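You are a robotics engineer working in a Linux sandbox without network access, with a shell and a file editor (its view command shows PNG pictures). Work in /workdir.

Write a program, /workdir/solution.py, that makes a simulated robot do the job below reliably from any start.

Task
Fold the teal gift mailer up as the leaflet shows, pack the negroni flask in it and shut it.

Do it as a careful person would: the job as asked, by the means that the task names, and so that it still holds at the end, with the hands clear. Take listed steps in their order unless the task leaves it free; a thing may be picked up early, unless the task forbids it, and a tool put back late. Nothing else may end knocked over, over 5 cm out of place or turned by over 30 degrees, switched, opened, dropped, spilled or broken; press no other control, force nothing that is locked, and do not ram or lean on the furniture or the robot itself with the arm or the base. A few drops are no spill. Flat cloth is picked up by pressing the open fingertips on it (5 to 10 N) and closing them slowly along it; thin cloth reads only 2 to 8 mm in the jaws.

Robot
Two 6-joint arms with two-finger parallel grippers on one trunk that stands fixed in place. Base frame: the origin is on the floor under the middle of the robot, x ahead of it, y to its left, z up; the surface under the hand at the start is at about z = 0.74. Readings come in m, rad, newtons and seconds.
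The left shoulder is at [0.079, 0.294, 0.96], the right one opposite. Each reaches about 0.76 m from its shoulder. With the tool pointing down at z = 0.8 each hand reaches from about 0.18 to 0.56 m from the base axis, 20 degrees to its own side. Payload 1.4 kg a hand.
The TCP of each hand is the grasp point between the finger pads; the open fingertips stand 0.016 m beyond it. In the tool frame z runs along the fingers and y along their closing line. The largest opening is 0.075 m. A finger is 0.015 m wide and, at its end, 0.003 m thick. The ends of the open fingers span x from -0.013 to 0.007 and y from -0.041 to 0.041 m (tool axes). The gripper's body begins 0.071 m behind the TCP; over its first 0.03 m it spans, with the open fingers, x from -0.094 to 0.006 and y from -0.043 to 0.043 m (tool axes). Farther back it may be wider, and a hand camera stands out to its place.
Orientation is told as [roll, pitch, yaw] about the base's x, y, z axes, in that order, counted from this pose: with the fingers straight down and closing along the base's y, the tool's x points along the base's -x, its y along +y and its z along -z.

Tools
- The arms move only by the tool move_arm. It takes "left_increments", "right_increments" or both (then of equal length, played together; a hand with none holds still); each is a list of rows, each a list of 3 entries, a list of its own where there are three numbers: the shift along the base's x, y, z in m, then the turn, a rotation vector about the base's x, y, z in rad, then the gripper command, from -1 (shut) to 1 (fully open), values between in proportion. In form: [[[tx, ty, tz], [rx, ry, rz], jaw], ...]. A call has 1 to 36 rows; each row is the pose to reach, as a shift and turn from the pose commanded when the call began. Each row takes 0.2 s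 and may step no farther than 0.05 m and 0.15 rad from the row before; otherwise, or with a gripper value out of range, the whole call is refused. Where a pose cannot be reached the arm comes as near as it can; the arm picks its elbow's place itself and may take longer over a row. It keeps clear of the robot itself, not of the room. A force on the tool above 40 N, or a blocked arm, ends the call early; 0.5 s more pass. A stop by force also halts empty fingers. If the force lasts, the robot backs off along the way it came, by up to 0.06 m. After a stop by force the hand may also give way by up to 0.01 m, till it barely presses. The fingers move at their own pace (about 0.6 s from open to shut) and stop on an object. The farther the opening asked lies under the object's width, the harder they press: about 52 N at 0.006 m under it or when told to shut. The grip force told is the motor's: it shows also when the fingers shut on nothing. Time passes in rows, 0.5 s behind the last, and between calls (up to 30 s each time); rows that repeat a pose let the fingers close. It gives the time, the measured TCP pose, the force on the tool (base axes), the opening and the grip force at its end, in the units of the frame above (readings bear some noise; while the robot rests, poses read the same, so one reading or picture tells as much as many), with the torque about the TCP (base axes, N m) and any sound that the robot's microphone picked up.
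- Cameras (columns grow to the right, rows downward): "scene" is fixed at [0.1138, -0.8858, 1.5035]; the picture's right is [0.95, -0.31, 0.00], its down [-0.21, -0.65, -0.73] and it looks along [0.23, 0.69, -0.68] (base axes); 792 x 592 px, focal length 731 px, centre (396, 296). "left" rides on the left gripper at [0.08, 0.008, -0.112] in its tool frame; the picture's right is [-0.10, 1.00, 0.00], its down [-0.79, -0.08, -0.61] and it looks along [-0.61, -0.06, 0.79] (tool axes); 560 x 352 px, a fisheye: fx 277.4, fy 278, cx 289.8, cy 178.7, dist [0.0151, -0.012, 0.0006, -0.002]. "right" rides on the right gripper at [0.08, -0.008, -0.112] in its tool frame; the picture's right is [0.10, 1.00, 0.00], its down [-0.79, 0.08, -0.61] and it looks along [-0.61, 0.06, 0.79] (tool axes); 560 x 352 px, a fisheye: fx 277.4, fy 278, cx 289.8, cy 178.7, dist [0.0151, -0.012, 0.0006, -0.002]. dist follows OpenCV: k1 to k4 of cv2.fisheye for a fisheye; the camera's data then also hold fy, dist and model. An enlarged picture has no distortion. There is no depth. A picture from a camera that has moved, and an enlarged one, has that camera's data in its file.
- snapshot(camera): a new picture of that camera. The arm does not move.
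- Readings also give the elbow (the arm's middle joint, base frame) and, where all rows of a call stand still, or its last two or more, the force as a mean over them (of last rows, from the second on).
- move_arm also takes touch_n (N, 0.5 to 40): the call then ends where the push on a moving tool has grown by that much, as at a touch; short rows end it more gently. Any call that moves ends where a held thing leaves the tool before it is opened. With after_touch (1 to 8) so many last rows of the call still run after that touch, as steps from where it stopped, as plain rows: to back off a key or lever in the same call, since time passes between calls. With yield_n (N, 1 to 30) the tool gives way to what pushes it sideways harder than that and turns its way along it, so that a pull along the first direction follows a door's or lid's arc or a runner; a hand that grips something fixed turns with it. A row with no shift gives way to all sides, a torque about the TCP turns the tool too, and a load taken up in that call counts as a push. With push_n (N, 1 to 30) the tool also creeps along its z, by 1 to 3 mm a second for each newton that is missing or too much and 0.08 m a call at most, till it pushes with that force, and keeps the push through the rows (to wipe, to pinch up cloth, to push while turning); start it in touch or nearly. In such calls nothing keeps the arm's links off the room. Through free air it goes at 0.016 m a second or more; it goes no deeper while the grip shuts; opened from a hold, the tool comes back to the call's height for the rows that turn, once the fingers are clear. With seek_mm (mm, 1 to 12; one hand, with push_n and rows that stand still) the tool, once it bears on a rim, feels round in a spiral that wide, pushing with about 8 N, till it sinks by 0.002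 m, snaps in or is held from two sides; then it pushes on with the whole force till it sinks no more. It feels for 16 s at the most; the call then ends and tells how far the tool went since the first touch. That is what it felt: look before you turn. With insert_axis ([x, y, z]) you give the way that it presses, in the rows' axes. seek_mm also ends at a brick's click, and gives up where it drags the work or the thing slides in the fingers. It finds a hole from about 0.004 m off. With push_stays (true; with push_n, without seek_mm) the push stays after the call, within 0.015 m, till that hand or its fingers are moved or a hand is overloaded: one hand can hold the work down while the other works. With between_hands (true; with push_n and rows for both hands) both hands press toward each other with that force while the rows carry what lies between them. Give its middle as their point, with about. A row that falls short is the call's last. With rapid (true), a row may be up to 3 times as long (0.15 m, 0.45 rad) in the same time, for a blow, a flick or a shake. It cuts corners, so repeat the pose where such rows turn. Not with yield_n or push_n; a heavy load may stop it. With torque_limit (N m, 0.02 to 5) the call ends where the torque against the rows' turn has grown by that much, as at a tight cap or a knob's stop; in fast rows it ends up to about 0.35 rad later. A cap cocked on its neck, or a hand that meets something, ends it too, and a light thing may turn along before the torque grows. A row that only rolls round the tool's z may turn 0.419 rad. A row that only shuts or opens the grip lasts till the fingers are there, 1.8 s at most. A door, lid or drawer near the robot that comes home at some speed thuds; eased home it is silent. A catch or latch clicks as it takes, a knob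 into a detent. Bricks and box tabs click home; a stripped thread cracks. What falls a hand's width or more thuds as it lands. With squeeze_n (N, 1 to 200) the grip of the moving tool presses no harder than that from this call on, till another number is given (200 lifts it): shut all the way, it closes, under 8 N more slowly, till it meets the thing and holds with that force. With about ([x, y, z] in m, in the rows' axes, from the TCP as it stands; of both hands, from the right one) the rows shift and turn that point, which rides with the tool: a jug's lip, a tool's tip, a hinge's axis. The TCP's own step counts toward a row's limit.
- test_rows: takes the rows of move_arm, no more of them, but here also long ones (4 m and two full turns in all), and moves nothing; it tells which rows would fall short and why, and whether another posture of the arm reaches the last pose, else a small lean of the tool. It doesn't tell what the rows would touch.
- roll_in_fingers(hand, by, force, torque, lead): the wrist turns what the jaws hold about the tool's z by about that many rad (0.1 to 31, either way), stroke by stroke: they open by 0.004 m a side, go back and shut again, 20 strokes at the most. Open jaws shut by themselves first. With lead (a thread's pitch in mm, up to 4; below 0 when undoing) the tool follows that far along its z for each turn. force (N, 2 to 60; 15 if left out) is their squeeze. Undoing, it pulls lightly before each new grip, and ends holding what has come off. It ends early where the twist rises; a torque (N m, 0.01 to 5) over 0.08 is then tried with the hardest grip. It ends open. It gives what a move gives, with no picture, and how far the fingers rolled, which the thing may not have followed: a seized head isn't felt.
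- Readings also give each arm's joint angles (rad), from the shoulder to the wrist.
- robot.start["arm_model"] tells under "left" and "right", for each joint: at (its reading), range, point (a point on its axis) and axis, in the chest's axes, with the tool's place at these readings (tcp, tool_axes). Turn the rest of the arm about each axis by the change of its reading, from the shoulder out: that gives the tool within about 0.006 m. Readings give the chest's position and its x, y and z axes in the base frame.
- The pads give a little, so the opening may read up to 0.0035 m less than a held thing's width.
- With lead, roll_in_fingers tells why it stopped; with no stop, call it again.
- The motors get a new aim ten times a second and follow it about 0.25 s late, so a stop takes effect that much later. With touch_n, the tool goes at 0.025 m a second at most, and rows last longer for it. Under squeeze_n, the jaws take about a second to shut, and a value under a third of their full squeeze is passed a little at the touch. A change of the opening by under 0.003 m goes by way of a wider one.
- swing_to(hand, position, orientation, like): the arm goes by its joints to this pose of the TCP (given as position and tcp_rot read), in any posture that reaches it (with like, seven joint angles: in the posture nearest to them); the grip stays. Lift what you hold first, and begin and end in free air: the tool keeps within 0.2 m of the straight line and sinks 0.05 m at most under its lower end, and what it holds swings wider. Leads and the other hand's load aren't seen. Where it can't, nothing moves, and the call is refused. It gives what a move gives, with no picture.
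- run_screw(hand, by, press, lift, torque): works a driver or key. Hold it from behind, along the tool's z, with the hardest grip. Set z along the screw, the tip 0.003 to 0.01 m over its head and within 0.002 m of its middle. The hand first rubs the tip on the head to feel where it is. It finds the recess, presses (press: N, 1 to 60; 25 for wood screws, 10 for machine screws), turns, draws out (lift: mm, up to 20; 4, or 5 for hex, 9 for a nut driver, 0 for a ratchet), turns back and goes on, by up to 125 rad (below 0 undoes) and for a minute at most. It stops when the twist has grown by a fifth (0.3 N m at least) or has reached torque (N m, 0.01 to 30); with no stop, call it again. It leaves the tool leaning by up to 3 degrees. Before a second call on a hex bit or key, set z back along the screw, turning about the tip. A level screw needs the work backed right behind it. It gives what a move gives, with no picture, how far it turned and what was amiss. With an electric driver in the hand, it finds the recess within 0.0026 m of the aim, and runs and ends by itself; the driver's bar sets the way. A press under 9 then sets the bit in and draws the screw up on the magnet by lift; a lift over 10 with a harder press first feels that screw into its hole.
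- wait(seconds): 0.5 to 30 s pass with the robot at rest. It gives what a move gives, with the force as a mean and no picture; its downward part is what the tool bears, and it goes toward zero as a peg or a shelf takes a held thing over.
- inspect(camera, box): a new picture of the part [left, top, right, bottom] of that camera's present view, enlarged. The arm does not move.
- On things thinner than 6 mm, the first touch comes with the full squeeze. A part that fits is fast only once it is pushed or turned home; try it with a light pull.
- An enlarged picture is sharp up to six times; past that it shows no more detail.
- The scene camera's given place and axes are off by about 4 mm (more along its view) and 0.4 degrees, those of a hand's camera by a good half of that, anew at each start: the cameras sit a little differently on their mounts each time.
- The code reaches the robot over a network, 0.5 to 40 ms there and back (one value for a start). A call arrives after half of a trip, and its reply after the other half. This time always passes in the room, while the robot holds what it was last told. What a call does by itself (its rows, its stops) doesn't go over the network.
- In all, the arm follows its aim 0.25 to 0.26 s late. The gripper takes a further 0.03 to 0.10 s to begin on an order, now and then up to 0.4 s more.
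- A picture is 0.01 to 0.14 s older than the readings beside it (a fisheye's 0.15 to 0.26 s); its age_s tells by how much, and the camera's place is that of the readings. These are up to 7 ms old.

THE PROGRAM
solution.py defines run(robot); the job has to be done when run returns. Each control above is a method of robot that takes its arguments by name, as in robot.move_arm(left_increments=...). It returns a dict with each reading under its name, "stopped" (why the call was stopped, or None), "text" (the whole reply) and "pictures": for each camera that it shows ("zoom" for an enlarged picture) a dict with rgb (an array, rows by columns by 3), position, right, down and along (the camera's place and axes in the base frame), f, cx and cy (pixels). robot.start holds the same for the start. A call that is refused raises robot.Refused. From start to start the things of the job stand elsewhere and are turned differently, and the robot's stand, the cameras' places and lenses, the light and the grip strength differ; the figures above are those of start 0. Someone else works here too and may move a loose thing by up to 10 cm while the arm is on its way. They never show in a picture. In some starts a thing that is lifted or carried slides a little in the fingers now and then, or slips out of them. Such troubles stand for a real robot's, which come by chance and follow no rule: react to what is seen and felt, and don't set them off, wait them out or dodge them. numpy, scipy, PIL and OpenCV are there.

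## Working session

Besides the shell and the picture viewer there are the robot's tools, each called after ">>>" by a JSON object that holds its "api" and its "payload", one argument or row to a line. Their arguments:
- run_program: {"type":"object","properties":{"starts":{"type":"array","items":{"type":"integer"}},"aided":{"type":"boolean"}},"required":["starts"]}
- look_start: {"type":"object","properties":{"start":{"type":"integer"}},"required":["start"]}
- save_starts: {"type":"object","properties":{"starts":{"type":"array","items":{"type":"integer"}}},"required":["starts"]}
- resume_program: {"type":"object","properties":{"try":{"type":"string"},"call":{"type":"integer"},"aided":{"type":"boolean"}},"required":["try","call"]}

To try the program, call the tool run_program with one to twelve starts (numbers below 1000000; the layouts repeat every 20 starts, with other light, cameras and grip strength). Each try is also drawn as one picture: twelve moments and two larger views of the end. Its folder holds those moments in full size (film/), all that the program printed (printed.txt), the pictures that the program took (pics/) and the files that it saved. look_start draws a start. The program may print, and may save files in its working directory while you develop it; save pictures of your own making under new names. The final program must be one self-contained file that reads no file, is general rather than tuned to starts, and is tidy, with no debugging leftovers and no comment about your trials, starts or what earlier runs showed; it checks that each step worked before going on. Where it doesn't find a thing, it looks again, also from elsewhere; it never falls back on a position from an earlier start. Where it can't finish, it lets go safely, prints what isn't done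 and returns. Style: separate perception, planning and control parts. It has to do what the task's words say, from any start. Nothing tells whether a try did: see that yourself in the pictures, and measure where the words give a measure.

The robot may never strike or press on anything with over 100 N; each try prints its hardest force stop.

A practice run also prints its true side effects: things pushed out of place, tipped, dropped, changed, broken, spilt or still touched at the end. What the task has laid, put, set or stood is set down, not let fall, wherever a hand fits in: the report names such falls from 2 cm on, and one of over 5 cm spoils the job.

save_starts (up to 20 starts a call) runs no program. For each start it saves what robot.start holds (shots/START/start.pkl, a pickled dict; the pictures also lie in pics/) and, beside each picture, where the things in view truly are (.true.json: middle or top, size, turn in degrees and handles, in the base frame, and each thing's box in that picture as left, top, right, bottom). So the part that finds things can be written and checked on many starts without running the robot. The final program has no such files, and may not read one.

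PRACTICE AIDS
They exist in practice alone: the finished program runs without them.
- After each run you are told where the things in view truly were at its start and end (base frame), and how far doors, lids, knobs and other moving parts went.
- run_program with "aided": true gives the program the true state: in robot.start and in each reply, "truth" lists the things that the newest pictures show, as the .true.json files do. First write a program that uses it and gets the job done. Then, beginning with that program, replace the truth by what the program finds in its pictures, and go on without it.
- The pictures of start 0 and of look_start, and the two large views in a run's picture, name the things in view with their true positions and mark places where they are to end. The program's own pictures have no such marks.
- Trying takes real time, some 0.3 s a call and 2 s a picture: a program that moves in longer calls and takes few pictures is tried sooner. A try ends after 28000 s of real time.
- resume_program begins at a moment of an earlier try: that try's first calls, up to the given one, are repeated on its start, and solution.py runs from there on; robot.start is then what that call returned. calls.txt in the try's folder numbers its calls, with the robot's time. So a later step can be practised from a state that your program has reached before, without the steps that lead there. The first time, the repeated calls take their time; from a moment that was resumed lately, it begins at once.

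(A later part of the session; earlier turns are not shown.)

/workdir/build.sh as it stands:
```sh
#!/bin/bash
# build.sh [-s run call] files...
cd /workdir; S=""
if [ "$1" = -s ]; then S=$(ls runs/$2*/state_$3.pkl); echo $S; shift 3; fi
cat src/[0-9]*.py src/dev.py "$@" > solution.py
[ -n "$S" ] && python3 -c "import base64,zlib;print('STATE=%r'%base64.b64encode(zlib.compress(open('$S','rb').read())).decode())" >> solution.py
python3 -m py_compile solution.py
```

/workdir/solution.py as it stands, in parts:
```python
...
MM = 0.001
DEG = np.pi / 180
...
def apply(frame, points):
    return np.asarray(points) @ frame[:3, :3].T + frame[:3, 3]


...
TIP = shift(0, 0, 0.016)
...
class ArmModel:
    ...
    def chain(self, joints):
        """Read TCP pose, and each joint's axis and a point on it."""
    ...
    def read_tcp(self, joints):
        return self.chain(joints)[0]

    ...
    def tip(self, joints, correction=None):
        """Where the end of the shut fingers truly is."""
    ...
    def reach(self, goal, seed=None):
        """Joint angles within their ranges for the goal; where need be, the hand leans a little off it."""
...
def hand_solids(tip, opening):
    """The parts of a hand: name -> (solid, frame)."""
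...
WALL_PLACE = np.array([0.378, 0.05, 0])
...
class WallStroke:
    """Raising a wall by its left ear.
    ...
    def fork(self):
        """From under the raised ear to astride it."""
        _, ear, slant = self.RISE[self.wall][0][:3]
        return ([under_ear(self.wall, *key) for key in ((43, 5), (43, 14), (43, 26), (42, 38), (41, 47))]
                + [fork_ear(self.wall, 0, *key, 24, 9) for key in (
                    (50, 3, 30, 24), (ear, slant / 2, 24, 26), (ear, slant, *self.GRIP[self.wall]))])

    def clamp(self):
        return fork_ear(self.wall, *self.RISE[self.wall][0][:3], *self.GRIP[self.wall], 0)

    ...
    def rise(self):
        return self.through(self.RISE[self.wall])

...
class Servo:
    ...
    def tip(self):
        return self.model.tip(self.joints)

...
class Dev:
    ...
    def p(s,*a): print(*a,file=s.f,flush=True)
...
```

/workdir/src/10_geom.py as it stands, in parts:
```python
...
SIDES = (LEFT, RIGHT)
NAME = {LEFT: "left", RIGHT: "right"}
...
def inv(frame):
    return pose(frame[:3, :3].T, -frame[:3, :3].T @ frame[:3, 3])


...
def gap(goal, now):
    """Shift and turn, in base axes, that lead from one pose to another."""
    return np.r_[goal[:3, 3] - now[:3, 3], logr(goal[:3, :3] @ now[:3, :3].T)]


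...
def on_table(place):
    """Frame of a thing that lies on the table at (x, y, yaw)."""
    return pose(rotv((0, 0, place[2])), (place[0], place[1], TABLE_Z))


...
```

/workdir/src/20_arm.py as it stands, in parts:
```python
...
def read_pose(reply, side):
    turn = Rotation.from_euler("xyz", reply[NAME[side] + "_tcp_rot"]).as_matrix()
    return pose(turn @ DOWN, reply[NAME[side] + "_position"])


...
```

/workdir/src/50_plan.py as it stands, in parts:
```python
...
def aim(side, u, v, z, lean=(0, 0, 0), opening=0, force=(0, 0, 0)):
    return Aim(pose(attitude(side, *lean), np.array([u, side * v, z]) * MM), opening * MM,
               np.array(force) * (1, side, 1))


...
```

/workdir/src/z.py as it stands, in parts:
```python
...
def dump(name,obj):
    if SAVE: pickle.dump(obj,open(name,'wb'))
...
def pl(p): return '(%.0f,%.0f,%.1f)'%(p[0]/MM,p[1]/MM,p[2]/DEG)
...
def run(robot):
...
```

```bash
cd /workdir; cat > ld.py <<'EOF'
import sys,pickle,glob,io
import solution as S
from solution import *
def load(run,n):
    class U(pickle.Unpickler):
        def persistent_load(s,n): return None if n=='DEV' else getattr(S,n)
    (J,k),n,folds,things=U(open(glob.glob(f'runs/{run}*/state_{n}.pkl')[0],'rb')).load();return J
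EOF
./build.sh src/z.py; cat > a1.py <<'EOF'
from ld import *
import tool as TL
for run,n in(('084_start3',67),('084_start4',85),('084_start0',None),('084_start1',None),('084_start6',None),('084_start7',None),('084_start12',None),('084_start19',None)):
    n=n or sorted(int(f.split('_')[-1][:-4]) for f in glob.glob(f'runs/{run}/state_*.pkl'))[3]
    J=pickle.Unpickler
    class U(pickle.Unpickler):
        def persistent_load(s,n): return None if n=='DEV' else getattr(S,n)
    J=U(open(f'runs/{run}/state_{n}.pkl','rb')).load()[0][0]
    st=WallStroke('front',J.mailer,WALL_PLACE+J.site);A=J.arms[1];print(run,pl(J.mailer.place),A.points[0]/MM)
    q=None
    for a in [st.fork()[-1],st.clamp()]+st.rise()[1::4]:
        q=A.reach(J.mailer.frame@a.tip,q);p=A.chain(q)[2];tip=A.read_tcp(q)@TIP
        H=hand_solids(tip,a.opening);c=min(((apply(at,so.corners)[np.argmin(apply(at,so.corners)[:,0])],k) for k,(so,at) in H.items()),key=lambda x:x[0][0])
        print('  ',q/DEG,'tip',tip[:3,3]/MM,'w',p[4]/MM,p[3]/MM,'el',p[2]/MM,c[0]/MM,c[1])
        if run[-1] not in '30': break
EOF
python3 a1.py
```

```text
084_start3 (402,42,5.2) [ 60.1 300.  919.1]
   [ 17.1  23.2 155.9 -35.5  64.7  34.8] tip [311.8 117.  753.9] w [312.1 222.3 922.7] [239.7 244.6 958.7] el [ 178.4  263.4 1202.7] [161.  192.9 820.8] camera
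   [ 15.5  24.8 156.3 -37.   63.7  33.4] tip [310.9 123.9 748.1] w [311.8 229.9 916.6] [239.3 250.1 953.4] el [ 186.2  264.9 1199.6] [160.2 199.8 815. ] camera
   [  7.8  31.9 133.1   5.3  50.5  28.7] tip [316.2 131.5 758.1] w [389.2 255.  896.6] [338.3 261.9 962.9] el [ 218.2  278.3 1184.1] [208.1 219.4 874.4] camera
   [ -1.4  53.8 103.2  59.7  33.3  29.4] tip [324.1 142.  811.9] w [431.4 308.9 831.1] [443.9 309.2 914. ] el [ 292.9  305.5 1116.1] [296.4 219.  940.4] camera
   [ -1.   41.6 124.7  29.2  44.9  74.3] tip [316.9 145.2 770.6] w [390.  305.5 851.9] [371.8 305.2 933.7] el [ 255.3  303.2 1157.5] [282.  206.3 840.8] rail
   [  7.5  40.1 115.   47.4  65.4  91.3] tip [306.7 150.4 760. ] w [413.  253.2 881.5] [404.8 254.3 964.9] el [ 248.6  274.9 1161.9] [289.  277.2 814.1] rail
084_start4 (392,39,-0.3) [ 60.1 300.1 919.1]
   [ 15.2  21.6 157.2 -34.8  61.8  32.9] tip [305.5 122.1 759.3] w [308.8 232.4 925.1] [235.9 252.2 961.7] el [ 173.2  269.2 1205.5] [156.4 202.7 824.3] camera
084_start0 (405,49,-0.8) [ 60. 300. 919.]
   [  7.7  23.6 149.4 -23.5  53.8  25.4] tip [328.4 139.9 764.9] w [344.  261.8 922.4] [273.  271.3 966.2] el [ 184.4  283.3 1202. ] [184.8 229.1 831. ] camera
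   [  6.1  25.1 149.4 -24.   53.1  23.7] tip [328.5 146.8 759.2] w [344.4 269.6 916.1] [273.9 277.1 961. ] el [ 191.1  286.  1199.1] [184.8 235.9 825.2] camera
   [  3.   34.  126.8  14.6  46.9  23.8] tip [332.6 148.  769.4] w [409.6 281.7 896.4] [364.4 284.  967. ] el [ 227.5  291.3 1178.7] [227.8 240.6 885. ] camera
   [ -4.2  54.1 101.5  62.   31.9  31.5] tip [339.7 153.4 819.7] w [435.  327.9 833.7] [448.7 328.8 916.4] el [ 293.3  317.4 1114.7] [311.8 229.3 948.8] camera
   [ -4.2  41.6 123.2  31.7  42.9  75.9] tip [331.4 156.8 779.6] w [393.7 324.4 854.6] [376.8 323.1 936.7] el [ 254.8  314.3 1157.3] [292.1 289.6 766.8] rail
   [  4.5  39.9 114.4  47.8  63.6  93.9] tip [320.7 158.9 764.9] w [417.6 272.  884.6] [408.7 272.6 968. ] el [ 248.7  285.3 1162.5] [290.7 283.9 817.8] rail
084_start1 (398,48,-0.7) [ 60.3 299.9 919. ]
   [ 11.4  23.2 153.3 -28.2  59.7  31.9] tip [314.8 133.8 755.4] w [326.1 245.9 919.6] [255.1 260.3 961.8] el [ 181.7  275.2 1202.6] [168.  210.1 830. ] camera
084_start6 (401,48,-0.6) [ 60.1 299.9 919. ]
   [ 10.7  22.7 152.2 -26.8  58.8  29.4] tip [320.9 135.7 759.1] w [331.5 248.7 923.1] [260.1 262.1 964.9] el [ 179.7  277.3 1203.5] [174.2 215.9 829.8] camera
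084_start7 (401,47,2.4) [ 60.1 300.  919.2]
   [ 10.6  20.8 156.7 -34.7  55.8  32. ] tip [315.7 128.2 773.8] w [316.3 252.  929.8] [241.4 266.  964.9] el [ 171.8  279.  1206.9] [165.2 212.6 830.3] camera
084_start12 (390,38,0.5) [ 60.2 300.  919.1]
   [ 14.6  23.1 153.5 -31.7  60.4  28.4] tip [317.5 120.9 758. ] w [324.2 231.  924.1] [251.7 249.9 961.9] el [ 179.6  268.8 1202.9] [169.2 176.9 846.4] camera
084_start19 (404,7,-0.6) [ 60.1 300.  919.1]
   [ 19.   23.9 151.9 -32.9  61.6  34.2] tip [317.9  96.1 761.9] w [325.8 208.2 926.1] [253.8 233.1 961.3] el [ 180.3  258.5 1201.3] [171.5 153.8 852.2] camera
```

```bash
cd /workdir; ls runs/084_start3/pics | tail -3; ls runs/084_start3/film runs/084_start6/pics | tail -22
```

```text
102_right.png
114_scene.json
114_scene.png
333_left.json
333_left.png
334_right.json
334_right.png
336_left.json
336_left.png
337_right.json
337_right.png
354_left.json
354_left.png
355_right.json
355_right.png
360_left.json
360_left.png
361_right.json
361_right.png
363_left.json
363_left.png
364_right.json
364_right.png
381_scene.json
381_scene.png
```

```bash
cd /workdir; sed -n '/#### step 9/,$p' runs/084_start6/dev.txt | cut -c1-260 | sed -n 18,42p; echo; sed -n '/#### step 2/,/#### step 3/p' runs/084_start4/dev.txt | cut -c1-260 | head -24
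```

```text
266 roll_over>pry_side_up>pry  l[-3,177,42] e[-1,0,-3] F[4,6,0] o30.7 | Linner=15 Ltop=24 Louter=2.4 (378,47,-1.0) 
267 roll_over>pry_side_up  l[-5,156,59] e[-2,6,-3] F[2,3,-1] o30.4 | Ltop=47 Louter=7.2 (378,47,-1.0) 
269 roll_over>pry_side_up  l[-0,198,57] e[2,-0,0] F[-3,-1,-0] o30.4 | Linner=0.5 Ltop=22 Louter=-0.0 (378,47,-1.0) 
270 roll_over>pry_side_up>survey>swing>swing  l[-80,140,135] e[0,0,-0] F[-1,0,-1] o74.9 |  (378,47,-1.0) 
## 271 fit (377,50,-0.6) front=82 back=73 Lfear=73 Lbear=75 Ltop=20 Linner=3.5 Rfear=82 Rbear=79 Rwing=-6.0 a=0.93 0s
##   true (-1,3,0.4) Lfear=78 Rwing=1.1
272 roll_over  l[-21,226,19] e[-3,0,-1] F[-2,-1,2] o0.0 |  (378,47,-1.0) 
273 roll_over>push  l[-19,220,11] e[-1,-1,1] F[-0,-1,2] o0.0 |  (378,47,-1.0) 
274 roll_over>push  l[-18,193,8] e[-0,0,0] F[2,2,-2] o0.0 | Ltop=25 (378,47,-1.0) 
275 roll_over>push  l[-15,188,29] e[3,0,0] F[2,2,-2] o0.0 | Linner=3.3 Ltop=29 Louter=7.3 (378,47,-1.0) 
276 roll_over>push  l[-16,170,60] e[2,2,-0] F[3,2,-3] o0.0 | Linner=6.0 Ltop=37 Louter=20 (378,47,-1.0) 
277 roll_over>push  l[-18,132,88] e[-0,1,-1] F[1,1,-2] o0.0 | Linner=9.1 Ltop=44 Louter=44 (378,47,-1.0) 
278 roll_over>push  l[-19,106,91] e[-1,-2,1] F[-1,1,-1] o17.7 | front=80 Lfear=84 Louter=68 Lbear=80 back=72 (378,47,-1.0) 
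279 roll_over>push  l[-18,86,86] e[-1,-2,1] F[-3,2,2] o35.6 | Ltop=41 Lfear=89 Louter=87 Lbear=88 (378,47,-1.0) 
280 roll_over>push  l[-18,77,69] e[-0,-3,1] F[-2,1,2] o52.3 | Linner=22 Ltop=55 Louter=90 Lbear=98 (378,47,-1.0) 
281 roll_over>push  l[-18,76,52] e[-0,-0,-0] F[-2,2,3] o50.2 | Ltop=58 Linner=49 (378,47,-1.0) 
  !! 282 move_arm ['right hand out of reach, approached as far as the arm can: row 8 (row 8: the arm would meet the other arm; short by 0.013 m and 0.0 rad)']
## FAIL 282 roll_side>roll_over>prop>let_go an arm was stopped on its way
282 roll_over>prop>let_go  r[-21,48,43] e[0,-0,0] F[1,0,-3] o0.0 |  (378,47,-1.0) 
283 retreat  l[-36,76,100] e[1,-0,0] F[0,1,-3] o62.4 | Linner=26 Ltop=32 Lfear=81 Louter=56 Lbear=76 (382,-9,11.0) 
284 retreat  r[-41,56,102] e[-0,-0,2] F[1,0,-2] o12.0 |  (382,-9,11.0) 
285 survey>swing>swing  l[-78,140,135] e[2,0,0] F[4,-1,-0] o74.9 r[-80,142,137] e[-0,2,2] F[2,2,0] o74.9 | Ltop=30 Lfear=78 Louter=49 (382,-11,12.0) 
## 287 fit (381,-8,11.4) front=79 back=72 Lfear=73 Lbear=75 Louter=47 Ltop=44 Linner=64 Rfear=86 Rbear=80 Rwing=-3.1 a=0.71 2s
##   true (-1,3,-0.6) Linner=25 Ltop=30 Lfear=78 Rwing=1.1
288 carry>swing>swing  l[-71,27,84] e[-0,-1,1] F[-2,3,0] o35.9 r[-71,257,152] e[-1,2,2] F[-3,1,-0] o74.9 |  (382,-11,12.0) 

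#### step 2 pull the blank into reach t=28 real=61
24 swing  l[59,267,135] e[1,3,-0] F[3,-2,0] o74.7 r[-57,-9,135] e[2,1,0] F[-0,-1,1] o75.0 |  (343,-178,25.0) 
## 26 fit (349,-175,24.8)  a=0.93 0s
##   true (6,3,-0.2) 
27 drag_blank>swing>swing  l[48,138,52] e[-0,-2,1] F[-3,4,1] o0.0 r[15,20,52] e[3,-0,1] F[-2,-1,0] o0.0 |  (343,-178,25.0) 
28 drag_blank  l[46,144,16] e[-2,4,-0] F[-1,0,2] o0.0 r[12,20,18] e[-1,-0,2] F[-0,-0,1] o0.0 |  (343,-178,25.0) 
29 drag_blank>feel_down  l[48,139,12] e[1,-1,1] F[-2,3,0] o0.0 r[14,19,13] e[2,-1,2] F[0,-0,2] o0.0 |  (343,-178,25.0) 
30 drag_blank>feel_down  l[48,138,9] e[1,-2,1] F[-0,1,2] o0.0 r[12,20,9] e[-0,0,1] F[-1,-0,1] o0.0 |  (343,-178,25.0) 
31 drag_blank>feel_down  l[48,138,7] e[1,-2,2] F[-1,4,10] o0.0 r[13,20,7] e[1,-0,2] F[-1,0,3] o0.0 |  (343,-178,25.0) 
32 drag_blank>feel_down  r[13,20,6] e[0,0,4] F[-1,-0,8] o0.0 |  (343,-178,25.0) 
33 drag_blank>bear  l[48,138,6] e[-0,0,-1] F[-1,4,14] o0.0 r[13,21,6] e[0,0,0] F[-3,-1,7] o0.0 |  (343,-178,25.0) 
34 drag_blank>slide  l[64,161,6] e[-5,-5,-0] F[-0,-7,11] o0.0 r[22,-7,6] e[-2,2,-0] F[-2,-5,9] o0.0 |  (342,-157,23.0) 
35 drag_blank>slide  l[87,189,6] e[-5,-2,-0] F[1,-5,9] o0.0 r[40,-43,6] e[3,-6,0] F[-2,-3,5] o0.0 |  (341,-123,20.0) 
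36 drag_blank>slide  l[107,215,6] e[-6,-2,-0] F[-1,-6,9] o0.0 r[53,-71,6] e[4,-5,-0] F[-3,-4,6] o0.0 |  (341,-94,17.0) 
37 drag_blank>slide  l[129,240,5] e[-6,-1,-0] F[1,-5,9] o0.0 r[66,-100,6] e[5,-6,0] F[-2,-3,4] o0.0 |  (340,-64,13.0) 
  !! 38 move_arm ['right hand out of reach, approached as far as the arm can: row 1 (row 1: the arm would meet the other arm; short by 0.003 m and 0.0 rad)']
## FAIL 38 bring_blank>drag_blank>slide an arm was stopped on its way
38 drag_blank>slide  l[140,253,5] e[0,0,0] F[2,-5,8] o0.0 r[73,-114,6] e[0,-0,0] F[-2,-3,3] o0.0 |  (340,-48,11.0) 
  !! 39 move_arm ['left hand out of reach, approached as far as the arm can: row 1 (row 1: the arm would meet the other arm; short by 0.033 m and 0.087 rad)']
## FAIL 39 bring_blank>retreat an arm was stopped on its way
39 retreat  l[141,253,6] e[0,0,0] F[-0,-4,7] o11.5 |  (339,-44,11.0) 
40 retreat  l[152,260,31] e[12,8,-4] F[0,0,-2] o12.0 |  (339,-43,11.0) 
41 retreat  r[66,-114,97] e[-4,2,-3] F[0,0,-1] o12.0 |  (339,-45,11.0) 
42 swing  l[72,279,130] e[14,13,-5] F[3,-1,-1] o75.0 r[-65,-12,132] e[-5,-1,-3] F[2,1,0] o74.5 |  (339,-45,11.0) 
```

```bash
cd /workdir; sed -n '/#### step 10/,$p' runs/084_start7/dev.txt | cut -c1-230 | head -62
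```

```text
#### step 10 roll the right wall over t=452 real=825
292 carry>swing>swing  l[-66,28,86] e[1,0,2] F[-3,3,0] o36.0 r[-71,256,150] e[-1,1,0] F[1,2,-1] o75.0 |  (391,45,-2.0) 
293 carry  l[-59,29,23] e[-1,1,-0] F[-0,-2,4] o2.2 |  (390,45,-2.0) 
294 carry  l[-52,27,85] e[2,-1,-0] F[0,-1,-2] o30.2 | front=90 (383,104,-1.0) 
295 carry>survey>swing>swing  l[-82,141,135] e[-2,1,0] F[3,-1,0] o74.7 r[-78,139,134] e[2,-1,-1] F[-2,-2,1] o75.0 |  (383,104,-1.0) 
## 297 fit (381,108,-0.5) front=88 back=89 Lfear=89 Lbear=89 Louter=89 Ltop=87 Linner=93 Rfear=79 Rbear=71 a=0.89 1s
##   true (-2,4,0.5) Rfear=84 Ltop=83
298 roll_over>travel  r[-24,201,110] e[1,1,-0] F[3,1,-0] o30.0 l[-20,51,12] e[-5,1,-0] F[1,1,2] o0.0 |  (383,104,-1.0) 
299 roll_over>hold>feel_down  l[-16,51,6] e[-1,1,-1] F[-1,-0,2] o0.0 |  (383,104,-1.0) 
300 roll_over>hold>feel_down  l[-15,50,4] e[-0,0,0] F[-5,4,10] o0.0 |  (383,104,-1.0) 
301 roll_over>hold>bear  l[-17,51,3] e[-2,1,-2] F[-2,1,22] o0.0 |  (384,104,-1.0) 
302 roll_over>pry_side_up>travel  r[-0,205,41] e[2,-0,-3] F[-3,-0,0] o30.0 |  (384,104,-1.0) 
303 roll_over>pry_side_up>pry  r[-3,201,10] e[-1,2,-0] F[-0,0,2] o30.0 |  (384,104,-1.0) 
304 roll_over>pry_side_up>pry>feel_down  r[-3,201,5] e[-1,2,-1] F[-1,0,5] o30.0 |  (384,104,-1.0) 
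305 roll_over>pry_side_up>pry>feel_down  r[-3,201,4] e[-1,2,2] F[-4,-4,6] o30.1 |  (384,104,-1.0) 
306 roll_over>pry_side_up>pry>feel_down  r[-4,201,3] e[-2,2,4] F[2,-2,18] o30.0 |  (384,104,-1.0) 
307 roll_over>pry_side_up>pry  r[-2,193,4] e[0,2,2] F[-2,-11,8] o30.9 |  (384,104,-1.0) 
308 roll_over>pry_side_up>pry  r[-4,181,40] e[-2,5,-5] F[5,-4,-0] o30.5 | Rinner=15 Rtop=20 Router=3.5 (384,104,-1.0) 
309 roll_over>pry_side_up  r[-6,158,57] e[-3,9,-5] F[3,0,1] o30.2 | Rtop=50 (384,104,-1.0) 
311 roll_over>pry_side_up  r[-2,201,54] e[0,2,-3] F[2,1,-2] o30.0 | Rinner=4.2 Rtop=24 Router=0.0 (384,104,-1.0) 
312 roll_over>pry_side_up>survey>swing>swing  r[-77,139,134] e[3,-1,-1] F[1,1,-1] o74.6 |  (384,104,-1.0) 
## 313 fit (382,108,-0.8) front=88 back=88 Lfear=89 Lbear=89 Louter=89 Ltop=87 Linner=93 Rfear=79 Rbear=72 Rwing=5.1 Rtop=15 Rinner=14 a=0.86 0s
##   true (-2,4,0.2) Rfear=84 Rtop=24 Rinner=4.2 Ltop=83
314 roll_over  r[-23,229,15] e[-5,3,-5] F[-0,-0,2] o0.0 |  (384,104,-1.0) 
315 roll_over>push  r[-17,219,11] e[1,-1,2] F[-1,-1,3] o0.0 |  (384,104,-1.0) 
316 roll_over>push  r[-17,192,10] e[1,-1,2] F[-2,-1,3] o0.0 | Rtop=27 (384,104,-1.0) 
317 roll_over>push  r[-14,187,30] e[4,-1,1] F[1,-0,-4] o0.0 | Rinner=6.3 Rtop=30 Router=6.7 (384,104,-1.0) 
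318 roll_over>push  r[-17,170,60] e[1,1,-1] F[1,-1,-2] o0.0 | Rinner=11 Rtop=44 Router=15 (384,104,-1.0) 
319 roll_over>push  r[-17,130,91] e[1,-1,3] F[1,-0,-2] o0.0 | Rinner=14 Rtop=54 Router=37 back=83 Rbear=76 (384,104,-1.0) 
320 roll_over>push  r[-18,106,91] e[-1,-1,1] F[-3,-3,1] o18.5 | Rtop=61 Rfear=87 Router=54 Rbear=82 (384,104,-1.0) 
321 roll_over>push  r[-17,84,86] e[0,-4,1] F[-2,-1,2] o35.7 | Router=75 Rbear=87 (384,104,-1.0) 
322 roll_over>push  r[-18,78,69] e[-0,-2,1] F[-1,-3,2] o51.7 | Rtop=78 Router=79 (384,104,-1.0) 
323 roll_over>push  r[-18,82,59] e[0,5,7] F[-4,-2,16] o50.2 | Rinner=19 Rtop=86 Rbear=91 (384,104,-1.0) 
324 roll_over>push  r[-20,88,50] e[-2,9,11] F[-6,-2,36] o40.8 |  (384,104,-1.0) 
## FAIL 324 roll_side>roll_over>push a hand is blocked
325 retreat  l[-33,55,101] e[4,-3,1] F[0,-1,-2] o12.0 | Rbear=88 (384,104,-1.0) 
326 retreat  r[-40,87,98] e[-1,0,-2] F[1,-1,-1] o52.8 | Rinner=23 Rtop=57 Router=52 Rbear=83 (379,136,-9.0) 
327 survey>swing>swing  l[-78,140,136] e[2,-0,1] F[-0,-1,-1] o74.8 r[-80,140,136] e[0,-0,1] F[2,4,-0] o74.8 | Rinner=20 Rtop=48 Router=42 Rbear=80 (379,136,-9.0) 
## 329 fit (377,140,-8.6) front=88 back=85 Lfear=89 Lbear=89 Louter=86 Ltop=87 Linner=93 Rfear=79 Rbear=77 Rwing=6.1 Router=38 Rtop=45 Rinner=65 a=0.73 2s
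##   true (-2,4,0.4) Rfear=86 Router=42 Louter=90 Rbear=80 Rinner=20 Ltop=83
330 carry>swing>swing  l[-54,27,86] e[3,-1,1] F[0,-0,1] o35.7 r[-71,256,149] e[-1,1,-1] F[0,1,-0] o74.8 |  (379,136,-9.0) 
331 carry  l[-54,29,24] e[0,1,-0] F[-2,-0,2] o2.2 |  (379,136,-9.0) 
332 carry  l[-53,28,85] e[1,0,-0] F[1,-1,-3] o30.2 |  (378,107,-2.0) 
333 carry>survey>swing>swing  l[-81,140,134] e[-1,-0,-1] F[0,-0,-2] o75.0 r[-81,139,136] e[-1,-1,1] F[-2,-3,-0] o74.8 |  (378,107,-2.0) 
## 335 fit (375,111,-1.3) front=89 back=84 Lfear=89 Lbear=89 Louter=88 Ltop=87 Linner=93 Rfear=80 Rbear=83 Rwing=5.0 Router=40 Rtop=44 Rinner=63 a=0.81 1s
##   true (-3,4,0.7) Rfear=86 Rtop=48 Rinner=20 Ltop=83
336 survey>swing>swing  l[-80,140,134] e[0,-0,-1] F[-2,-1,-1] o75.0 r[-80,140,136] e[0,0,1] F[-2,-3,-1] o74.8 |  (378,107,-2.0) 
## 338 fit (375,111,-1.6) front=89 back=84 Lfear=89 Lbear=89 Louter=89 Ltop=87 Linner=93 Rfear=81 Rbear=83 Rwing=4.7 Router=43 Rtop=9.7 Rinner=59 a=0.87 1s
##   true (-3,4,0.4) Rfear=86 Rtop=48 Rbear=80 Rinner=20 Ltop=83
339 roll_over>travel  r[-26,200,111] e[-1,-0,1] F[4,2,-0] o29.6 l[-21,53,10] e[-6,3,-2] F[-0,1,0] o0.0 |  (378,107,-2.0) 
340 roll_over>hold>feel_down  l[-15,51,7] e[0,1,0] F[-0,0,1] o0.0 |  (378,107,-2.0) 
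341 roll_over>hold>feel_down  l[-15,51,5] e[0,1,1] F[-4,2,7] o0.0 |  (378,107,-2.0) 
342 roll_over>hold>bear  l[-16,53,3] e[-1,2,-2] F[-2,-1,21] o0.0 |  (378,107,-2.0) 
343 roll_over  r[-26,105,48] e[-3,0,-1] F[-1,-1,3] o74.6 | Rtop=67 Rinner=25 Router=67 Rbear=86 (378,107,-2.0) 
344 roll_over>push  r[-20,95,58] e[3,-1,3] F[1,0,-2] o71.7 | Router=62 (378,107,-2.0) 
  !! 345 move_arm ['stopped in row 2 (right hand): the held thing left the tool; the commanded pose is now the measured one']
346 roll_over>push  r[-19,80,58] e[3,4,-3] F[-3,-3,2] o69.8 | Rinner=20 Rtop=48 Router=72 (378,107,-2.0) 
347 roll_over>push  r[-19,72,54] e[1,6,-3] F[-2,-4,0] o66.5 | Rinner=26 Rfear=89 Router=79 Rbear=88 (378,107,-2.0) 
348 roll_over>push  r[-19,72,47] e[-1,2,-1] F[0,-5,0] o57.0 | Rinner=93 Rtop=-1.7 Router=81 (378,107,-2.0) 
349 roll_over>push  r[-19,70,44] e[-1,-5,2] F[-1,-3,-0] o56.4 | Rinner=96 Router=86 (378,107,-2.0) 
350 roll_over>push  r[-19,78,42] e[-1,-1,2] F[-1,-5,1] o56.1 | Rtop=5.5 Router=80 (378,107,-2.0) 
351 roll_over>push  r[-19,92,35] e[-1,10,4] F[-0,-1,14] o55.7 | Rinner=99 Router=65 Rtop=21 Rbear=86 (378,107,-2.0) 
```

```bash
cd /workdir; for k in 0 1 12 19; do echo == $k; sed -n '/#### step 10/,/#### step 11/p' runs/084_start$k/dev.txt | grep -B2 -A22 -m1 ' roll_over  r' | sed 's/roll_over>//; s/ (3[0-9,.-]*) *$//' | cut -c1-190 | sed '3,5d' | head -$([ $k = 12 ] && echo 22 || echo 15); done; cat src/30_card.py | sed -n 1,125p
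```

```text
== 0
## 298 fit (380,109,-0.2) front=88 back=90 Lfear=89 Lbear=89 Louter=88 Ltop=86 Linner=93 Rfear=77 Rbear=78 Rtop=15 Rinner=13 a=0.89 0s
##   true (-4,3,-0.2) Linner=88 Ltop=91 Rfear=80 Rtop=23 Rinner=2.3
302 push  r[-15,187,30] e[3,-1,1] F[0,-1,-4] o0.0 | Rinner=4.9 Rtop=30 Router=7.3
303 push  r[-17,170,59] e[1,1,-1] F[0,-1,-2] o0.0 | Rinner=8.2 Rtop=40 Router=18
304 push  r[-18,130,88] e[-0,-1,-0] F[0,-1,-2] o0.0 | Rinner=10 Rtop=45 Rfear=84 Router=45 back=88 Rbear=84
305 push  r[-19,105,92] e[-2,-2,2] F[-2,-3,2] o17.9 | Rtop=42 Rfear=87 Router=69 Rbear=87
306 push  r[-17,82,88] e[0,-6,2] F[-2,-2,2] o35.8 | Rinner=8.6 Rfear=89 Router=89 Rbear=89
307 push  r[-17,78,70] e[0,-1,1] F[-2,-2,2] o51.8 | Rinner=13 Rtop=65
308 push  r[-18,79,53] e[-0,3,1] F[-2,-3,2] o49.8 | Rtop=95 Router=86
309 push  r[-18,81,41] e[0,2,1] F[-1,0,3] o39.8 | Rtop=99 Rinner=28 Router=88
310 push  r[-17,81,31] e[1,-1,-0] F[-2,0,4] o31.9 | Rinner=44
311 pinch_side>push  r[-17,80,19] e[1,0,-1] F[-2,-2,4] o31.9 | Rinner=53
312 pinch_side>push  r[-17,76,9] e[1,-0,-1] F[-2,-3,3] o38.1 | 
313 pinch_side  r[-16,90,10] e[2,-0,-0] F[-1,2,-0] o8.4 | Router=90 Rinner=110 Rtop=71 front=87
314 latch_side  r[-16,89,10] e[2,-0,-0] F[2,1,1] o9.0 | 
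== 1
## 301 fit (381,107,-0.1) front=89 back=89 Lfear=89 Lbear=89 Louter=90 Ltop=87 Linner=93 Rfear=73 Rbear=77 Rtop=15 Rinner=13 a=0.88 0s
##   true (7,5,-0.1) Ltop=84 Rtop=23 Rinner=3.3 Rfear=76
305 push  r[-14,186,30] e[4,-1,1] F[3,-1,-3] o0.0 | Rinner=6.1 Rtop=30 Router=6.6
306 push  r[-16,168,62] e[2,-1,1] F[-0,-2,-3] o0.0 | Rinner=9.9 Rtop=41 Router=18
307 push  r[-18,131,88] e[0,0,-0] F[1,-1,-2] o0.0 | Rinner=12 Rtop=46 front=87 Rfear=82 Router=42 Rbear=82
308 push  r[-18,107,90] e[-1,-0,-0] F[-2,-3,3] o17.7 | Rfear=86 Router=65 Rbear=86
309 push  r[-17,87,87] e[0,-1,1] F[-2,-2,2] o35.7 | Rinner=9.8 Rtop=40 Rfear=89 Router=86 Rbear=89
310 push  r[-17,77,69] e[0,-3,1] F[-2,-3,2] o51.7 | Rinner=14 Rtop=63 Router=89
311 push  r[-18,77,52] e[0,0,-0] F[-2,-3,2] o49.7 | Rtop=92 Router=85
312 push  r[-17,80,39] e[1,1,-0] F[-1,-1,5] o39.6 | Rtop=99 Rinner=27 Router=88
313 push  r[-18,81,31] e[0,-1,-0] F[-0,0,4] o31.9 | Rinner=42
314 pinch_side>push  r[-19,80,21] e[-1,1,1] F[-2,-4,3] o31.9 | Rinner=51
315 pinch_side>push  r[-17,78,10] e[1,1,0] F[-3,-2,3] o38.0 | 
316 pinch_side  r[-17,91,11] e[1,1,1] F[0,2,-1] o8.5 | Router=90 Rinner=111 Rtop=69
317 latch_side  r[-18,90,10] e[0,0,0] F[1,-1,6] o8.5 | 
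== 12
## 293 fit (382,108,-0.6) front=89 back=89 Lfear=89 Lbear=89 Louter=91 Ltop=87 Linner=93 Rfear=78 Rbear=76 Rtop=15 Rinner=13 a=0.86 0s
##   true (-7,6,0.4) Rfear=82 Rtop=23 Rinner=3.5
297 push  r[-15,187,31] e[3,-1,2] F[2,-0,-3] o0.0 | Rinner=5.5 Rtop=29 Router=6.7
298 push  r[-17,170,60] e[1,1,-0] F[-1,-1,-3] o0.0 | Rinner=9.7 Rtop=41 Router=16
299 push  r[-18,130,89] e[0,-1,1] F[1,-1,-2] o0.0 | Rinner=12 Rtop=47 Router=43 Rfear=85 back=87 Rbear=82
300 push  r[-19,103,93] e[-2,-5,3] F[-2,-2,2] o18.0 | Rtop=44 Rfear=88 Router=69 Rbear=87
301 push  r[-19,88,85] e[-2,-1,-0] F[-2,-2,2] o35.8 | Rinner=9.7 Router=88 Rbear=89
302 push  r[-19,80,67] e[-1,-0,-1] F[-3,-3,2] o51.8 | Rtop=68 Rinner=14 Rfear=90 Router=90
303 push  r[-18,77,51] e[-0,0,-1] F[-2,-3,1] o49.7 | Rtop=94
304 push  r[-17,79,40] e[1,-0,1] F[-1,1,5] o39.7 | Rtop=98 Rinner=26
305 push  r[-17,82,31] e[1,-0,0] F[-0,1,4] o31.9 | Rinner=43
306 pinch_side>push  r[-19,80,20] e[-1,0,0] F[0,-1,4] o32.0 | Rinner=52
307 pinch_side>push  r[-19,77,10] e[-1,0,-0] F[-2,-2,2] o38.2 | 
  !! 308 move_arm ['stopped in row 3 (left hand): the force on the tool passed its limit at 40 N (the readings are from after the stop); the commanded pose is now the measured one']
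## FAIL 308 roll_side>pinch_side an arm was stopped on its way
308 pinch_side  r[-18,89,10] e[0,-0,0] F[-3,-5,1] o8.6 | Rinner=110 Rtop=70
309 retreat  l[-33,62,99] e[0,4,-1] F[-1,0,-3] o12.0 | 
310 retreat  r[-38,79,99] e[-1,-7,-1] F[0,1,-1] o20.6 | 
311 survey>swing>swing  l[-82,145,133] e[-2,5,-2] F[2,0,-1] o75.0 r[-81,135,135] e[-1,-5,-0] F[2,3,0] o75.0 | 
## 313 fit (380,114,-2.9) front=88 back=86 Lfear=89 Lbear=89 Louter=88 Ltop=87 Linner=93 Rfear=89 Rbear=89 Router=87 Rtop=86 Rinner=93 a=0.91 2s
##   true (-7,5,0.1) Rtop=70 Rinner=108
314 carry>swing>swing  l[-56,30,84] e[1,2,-1] F[-3,2,1] o36.0 r[-71,250,150] e[-1,-5,0] F[2,2,0] o75.0 | 
== 19
## 356 fit (392,66,-0.8) front=88 back=89 Lfear=89 Lbear=89 Louter=88 Ltop=86 Linner=93 Rfear=84 Rbear=78 Rtop=15 Rinner=15 a=0.88 0s
##   true (7,1,-0.8) Rtop=22 Rinner=7.0 Rfear=89
360 push  r[-15,186,29] e[3,-1,1] F[2,-2,-3] o0.0 | Rinner=9.1 Rtop=27 Router=6.4
361 push  r[-14,170,62] e[4,1,1] F[-0,-2,-2] o0.0 | Rinner=13 Rtop=36 Router=18
362 push  r[-16,128,91] e[2,-3,3] F[2,-1,-2] o0.0 | Rinner=16 Rtop=42 Router=45 Rbear=84
363 push  r[-18,107,90] e[-1,-0,-0] F[-3,-3,2] o18.1 | Router=65 Rbear=86
364 push  r[-17,85,87] e[0,-3,2] F[-2,-2,3] o36.2 | Rinner=14 Rtop=38 Router=87 Rbear=89
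365 push  r[-17,78,68] e[0,-1,-0] F[-3,-2,2] o52.4 | Rinner=18 Rtop=61 Router=90
366 push  r[-19,78,52] e[-1,2,0] F[-1,-3,2] o50.5 | Rtop=88 Router=87
367 push  r[-18,79,40] e[-1,0,-0] F[0,-0,4] o40.5 | Rtop=98 Rinner=25
368 push  r[-19,82,30] e[-1,-0,-2] F[-4,-2,2] o32.4 | Rinner=44 Router=90
369 pinch_side>push  r[-18,81,22] e[-0,1,2] F[-2,-1,4] o32.4 | Rinner=50
370 pinch_side>push  r[-17,78,9] e[1,1,-1] F[-2,0,2] o38.9 | Rinner=52
371 pinch_side  r[-17,91,10] e[1,1,0] F[3,2,-1] o8.4 | Rinner=110 Rtop=70
372 latch_side  r[-17,91,10] e[1,1,0] F[1,-1,-4] o9.2 | 
# =============================================================================
# Model of the mailer and the flask
#
# The mailer's frame lies under the middle of its floor: u toward the lid, v to the left.
# =============================================================================

THICK = 0.0026
FLASK_WIDTH, FLASK_HEIGHT = 0.057, 0.027
FLASK_FOOT, FLASK_CAP = -0.048, 0.077
FLASK_OUTLINE = np.array([(x, s * y, 0) for s in SIDES for x, y in ((-48, 29), (0, 29), (48, 29), (77, 10))[::s]]) * MM


class Panel:
    """A stiff piece of the blank; outline and hinge are in mm, as it lies flat."""

    def __init__(self, parent, hinge, axis, outline):
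        self.parent = parent
        self.hinge = np.r_[np.array(hinge) * MM, THICK / 2]
        self.axis = np.r_[axis, 0.0]
        if cv2.contourArea(np.float32(outline), True) < 0:
            outline = outline[::-1]
        self.outline = np.array(outline) * MM
        self.solid = Solid([(u, v, z) for u, v in self.outline for z in (0, THICK)])
        border, edge, out = [], [], []
        for a, b in zip(self.outline, np.roll(self.outline, -1, 0)):
            length = np.linalg.norm(b - a)
            border += [np.r_[point, THICK / 2] for point in np.linspace(a, b, int(length / 0.03) + 2)[:-1]]
            if length > 0.006 and max(abs(a[1]), abs(b[1])) < 0.211:
                count = int(length / 0.004)
                edge += [np.r_[a + (i + 0.5) / count * (b - a), 0] for i in range(count)]
                out += [np.r_[b[1] - a[1], a[0] - b[0], 0] / length] * count
        self.border, self.edge, self.out = np.array(border), np.array(edge), np.array(out)
        self.cut = np.ones(len(edge), bool)

    def borders_on(self, other, within):
        """Which points of the edge have the other panel just beyond them in the flat blank."""
        return np.array([cv2.pointPolygonTest(np.float32(other.outline / MM), tuple(point[:2] / MM), False) >= 0
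                         for point in self.edge + within * self.out])


def make_panels():
    def mirrored(half):
        return half + [(u, -v) for u, v in half[::-1]]

    panels = {
        "floor": Panel(None, (0, 0), (1, 0), mirrored([(-54, 93.2), (54, 93.2)])),
        "front": Panel("floor", (-54, 0), (0, 1), mirrored(
            [(-99, 0.1), (-100.4, 5.2), (-104.2, 9.1), (-109.6, 10.5), (-109.6, 90.8), (-54, 90.8)])),
        "back": Panel("floor", (54, 0), (0, -1), mirrored([(54, 90.8), (109, 90.8)])),
        "lid": Panel("back", (109, 0), (0, -1), mirrored([(109, 83.3), (215, 83.3)])),
        "flap": Panel("lid", (213.5, 0), (0, -1), mirrored(
            [(213.5, 78.1), (244, 78.1), (251.3, 76), (258.3, 71.6), (262.6, 64.6), (264.7, 57)]))}
    ear = [(57.7, 90), (57.7, 137), (61.5, 141), (92, 141), (105.6, 117), (108, 90)]
    beside = [
        ("front ear", "front", 90, [(-u, v) for u, v in ear]),
        ("back ear", "back", 90, ear),
        ("wing", "lid", 82, [(113, 82), (114.3, 90), (117.7, 98), (125, 107.2), (138, 117.5),
                             (157.5, 129), (192.5, 129), (209.3, 82)]),
        ("outer", "floor", 93.2, [(-54.5, 93.2), (-55.8, 99), (-55.8, 149.8), (55.8, 149.8),
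                                  (55.8, 99), (54.5, 93.2)]),
        ("top", "outer", 148.3, [(-51.8, 148.3), (-51.5, 155.2), (51.5, 155.2), (51.8, 148.3)]),
        ("inner", "top", 155.2, [(-51.5, 155.2), (-48.7, 209.8), (-39, 209.8), (-37, 212.8),
                                 (-20, 212.8), (-18, 209.8), (18, 209.8), (20, 212.8), (37, 212.8),
                                 (39, 209.8), (48.7, 209.8), (51.5, 155.2)])]
    for s in SIDES:
        for name, parent, hinge, outline in beside:
            panels[name, s] = Panel(parent if parent in panels else (parent, s), (0, s * hinge),
                                    (s, 0), [(u, s * v) for u, v in outline])
    for panel in list(panels.values())[1:]:
        parent = panels[panel.parent]
        panel.cut &= ~panel.borders_on(parent, 0.002)
        parent.cut &= ~parent.borders_on(panel, 0.002)
    return panels


def lineage(name):
    return [name] + lineage(PANELS[name].parent) if name else []


def flat_rim():
    """Points round the flat blank, each with the way out of it."""
    free = {panel: ~np.any([panel.borders_on(other, 0.006) for other in PANELS.values()], 0)
            for panel in PANELS.values()}
    return (np.vstack([panel.edge[rim] for panel, rim in free.items()]) + (0, 0, THICK),
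            np.vstack([panel.out[rim] for panel, rim in free.items()]))


PANELS = make_panels()
ORDER = {name: i for i, name in enumerate(PANELS)}
CREASES = list(PANELS)[1:]
LINEAGE = {name: lineage(name) for name in PANELS}
RIM, RIM_OUT = flat_rim()


def panel_frames(folds, frame=np.eye(4)):
    """Where each panel lies when the creases are folded by these angles (degrees)."""
    frames = {}
    for name, panel in PANELS.items():
        turn = rotv(panel.axis * folds.get(name, 0.0) * DEG)
        frames[name] = frames.get(panel.parent, frame) @ pose(turn, panel.hinge - turn @ panel.hinge)
    return frames


class Mailer:
    """Where the mailer lies, and how far each crease is folded."""

    def __init__(self, place, folds=()):
        self.place = np.array(place, float)
        self.folds = {**dict.fromkeys(CREASES, 0.0), **dict(folds)}
        self.frame = on_table(self.place)

    def folded(self, folds):
        return Mailer(self.place, {**self.folds, **folds})

    def bend(self, side):
        """The angle between a side wall's outer and inner part."""
        return self.folds["top", side] + self.folds["inner", side]

    def panel_frames(self):
        return panel_frames(self.folds, self.frame)

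    def solids(self):
        return {name: (PANELS[name].solid, frame) for name, frame in self.panel_frames().items()}
```

```bash
cd /workdir; cat > src/e8.py <<'EOF'
def run(robot):
    rng=np.random.default_rng(int(robot.start['left_position'][0]*1e4));out=[]
    home={s:read_pose(robot.start,s) for s in SIDES}
    def rows(s,tips,o): return [[g[:3].tolist(),g[3:].tolist(),o] for g in (gap(t@inv(TIP),home[s]) for t in tips)]
    for i in range(150):
        B=on_table((.38,.07,0))
        if i%3:
            k={s:[rng.uniform(-45,40),rng.uniform(5,90),(rng.choice([0,0,90]),rng.uniform(-35,5),rng.uniform(-5,20))] for s in SIDES}
            T={s:[B@aim(s,k[s][0],v,k[s][1],k[s][2]).tip for v in((130,130-(s>0)*230) if s>0 else (90,90))] for s in SIDES}
        else:
            k=[rng.uniform(0,220),rng.uniform(5,200),(rng.choice([0,0,90,45]),rng.uniform(-30,5),rng.uniform(-5,45))]
            T={1:[B@aim(1,u,k[0],k[1],k[2]).tip for u in(0,-190)],-1:[B@aim(-1,0,250,100).tip]*2}
        o={s:float(rng.choice([-1,1,.3])) for s in SIDES}
        try: r=robot.test_rows(**{NAME[s]+'_increments':rows(s,T[s],o[s]) for s in SIDES})
        except robot.Refused as e: print(e);continue
        if i<6: print(i,r['text'][:600],[k for k in r])
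        out.append((T,o,r['text']))
    pickle.dump((out,{k:v for k,v in robot.start.items()}),open('tr.pkl','wb'))
EOF
./build.sh src/e8.py
```

```text
(no output)
```

>>> {"api": "run_program", "payload": {
  "starts": [0]
}}

```text
start 0: the program ran to its end; ended at 1 s after 150 calls; force stops 0; side effects: none; picture: runs/085_start0/film.png
truly, at the start (base frame, m): teal gift mailer middle [0.29, -0.026, 0.741], turned -94.0 degrees; negroni flask middle [0.45, 0.341, 0.753], turned 97.0 degrees; teal gift mailer inside top [0.294, -0.026, 0.743], turned -94.0 degrees; teal gift mailer left inner wall middle [0.303, 0.156, 0.741], turned to 0.0 degrees (shut 90.0, open 0.0); teal gift mailer left wall top middle [0.301, 0.126, 0.741], turned to 0.0 degrees (shut 90.0, open 0.0); teal gift mailer left outer wall middle [0.299, 0.095, 0.741], turned to -0.0 degrees (shut 90.0, open 0.0); teal gift mailer left back ear middle [0.378, 0.082, 0.741], turned to 0.0 degrees (shut 90.0, open 0.0); teal gift mailer right outer wall middle [0.282, -0.146, 0.741], turned to -0.0 degrees (shut 90.0, open 0.0); teal gift mailer right front ear middle [0.203, -0.133, 0.741], turned to -0.0 degrees (shut 90.0, open 0.0); teal gift mailer front wall middle [0.209, -0.02, 0.741], turned to 0.0 degrees (shut 90.0, open 0.0); teal gift mailer left front ear middle [0.218, 0.093, 0.741], turned to -0.0 degrees (shut 90.0, open 0.0); teal gift mailer right wall top middle [0.28, -0.177, 0.741], turned to 0.0 degrees (shut 90.0, open 0.0); teal gift mailer left lid wing middle [0.459, 0.065, 0.741], turned to 0.0 degrees (shut 90.0, open 0.0); teal gift mailer right back ear middle [0.363, -0.144, 0.741], turned to 0.0 degrees (shut 90.0, open 0.0);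 teal gift mailer back wall middle [0.372, -0.031, 0.741], turned to -0.0 degrees (shut 90.0, open 0.0); teal gift mailer right inner wall middle [0.278, -0.207, 0.741], turned to 0.0 degrees (shut 90.0, open 0.0)
truly, at the end (base frame, m): teal gift mailer middle [0.29, -0.026, 0.741], turned -94.0 degrees; negroni flask middle [0.45, 0.341, 0.753], turned 97.0 degrees; teal gift mailer inside top [0.294, -0.026, 0.743], turned -94.0 degrees; teal gift mailer left inner wall middle [0.303, 0.156, 0.741], turned to 0.0 degrees (shut 90.0, open 0.0); teal gift mailer left wall top middle [0.301, 0.126, 0.741], turned to 0.0 degrees (shut 90.0, open 0.0); teal gift mailer left outer wall middle [0.299, 0.095, 0.741], turned to -0.0 degrees (shut 90.0, open 0.0); teal gift mailer left back ear middle [0.378, 0.082, 0.741], turned to 0.0 degrees (shut 90.0, open 0.0); teal gift mailer right outer wall middle [0.282, -0.146, 0.741], turned to -0.0 degrees (shut 90.0, open 0.0); teal gift mailer right front ear middle [0.203, -0.133, 0.741], turned to -0.0 degrees (shut 90.0, open 0.0); teal gift mailer front wall middle [0.209, -0.02, 0.741], turned to 0.0 degrees (shut 90.0, open 0.0); teal gift mailer left front ear middle [0.218, 0.093, 0.741], turned to -0.0 degrees (shut 90.0, open 0.0); teal gift mailer right wall top middle [0.28, -0.177, 0.741], turned to 0.0 degrees (shut 90.0, open 0.0); teal gift mailer left lid wing middle [0.459, 0.065, 0.741], turned to 0.0 degrees (shut 90.0, open 0.0); teal gift mailer right back ear middle [0.363, -0.144, 0.741], turned to 0.0 degrees (shut 90.0, open 0.0); teal gift mailer back wall middle [0.372, -0.031, 0.741], turned to -0.0 degrees (shut 90.0, open 0.0); teal gift mailer right inner wall middle [0.278, -0.207, 0.741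], turned to 0.0 degrees (shut 90.0, open 0.0)
truly, parts that move: teal gift mailer left inner wall turns from 90 (shut) to 0 (open) degrees: 0 at the start, 0 to 0 on the way, 0 at the end; teal gift mailer left wall top turns from 90 (shut) to 0 (open) degrees: 0 at the start, 0 to 0 on the way, 0 at the end; teal gift mailer left outer wall turns from 90 (shut) to 0 (open) degrees: -0 at the start, -0 to -0 on the way, -0 at the end; teal gift mailer left back ear turns from 90 (shut) to 0 (open) degrees: 0 at the start, 0 to 0 on the way, 0 at the end; teal gift mailer right outer wall turns from 90 (shut) to 0 (open) degrees: -0 at the start, -0 to -0 on the way, -0 at the end; teal gift mailer right front ear turns from 90 (shut) to 0 (open) degrees: -0 at the start, -0 to -0 on the way, -0 at the end; teal gift mailer front wall turns from 90 (shut) to 0 (open) degrees: 0 at the start, 0 to 0 on the way, 0 at the end; teal gift mailer left front ear turns from 90 (shut) to 0 (open) degrees: -0 at the start, -0 to -0 on the way, -0 at the end
0 left hand would fall short: row 2 (row 2: the arm would meet the robot's body; short by 0.078 m and 0.0 rad; no clear posture reaches the last pose from here; it does with the tool turned by [-0.279, 0.244, -0.367] rad about the base axes) ['stopped', 'text', 'left hand would fall short', 'pictures']
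1 left hand would fall short: row 2 (row 2: the arm would meet the other arm; short by 0.132 m and 0.0 rad; no clear posture reaches the last pose from here; it does with the tool turned by [-0.262, 0.0, 0.017] rad about the base axes) ['stopped', 'text', 'left hand would fall short', 'pictures']
2 left hand would fall short: row 2 (row 2: the arm would meet the other arm; short by 0.109 m and 0.0 rad; no clear posture reaches the last pose from here; it does with the tool turned by [-0.506, -0.017, -0.122] rad about the base axes) ['stopped', 'text', 'left hand would fall short', 'pictures']
3 left hand would fall short: row 2 (row 2: the arm would meet the robot's body; short by 0.028 m and 0.0 rad; no clear posture reaches the last pose from here) ['stopped', 'text', 'left hand would fall short', 'pictures']
4 left hand would fall short: row 2 (row 2: the arm would meet the other arm; short by 0.126 m and 0.0 rad; no clear posture reaches the last pose from here; it does with the tool turned by [0.017, 0.506, -0.105] rad about the base axes) ['stopped', 'text', 'left hand would fall short', 'pictures']
5 left hand would fall short: row 2 (row 2: the arm would meet the other arm; short by 0.17 m and 0.0 rad; no clear posture reaches the last pose from here; it does with the tool turned by [-0.209, -0.017, -0.14] rad about the base axes) ['stopped', 'text', 'left hand would fall short', 'pictures']
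```

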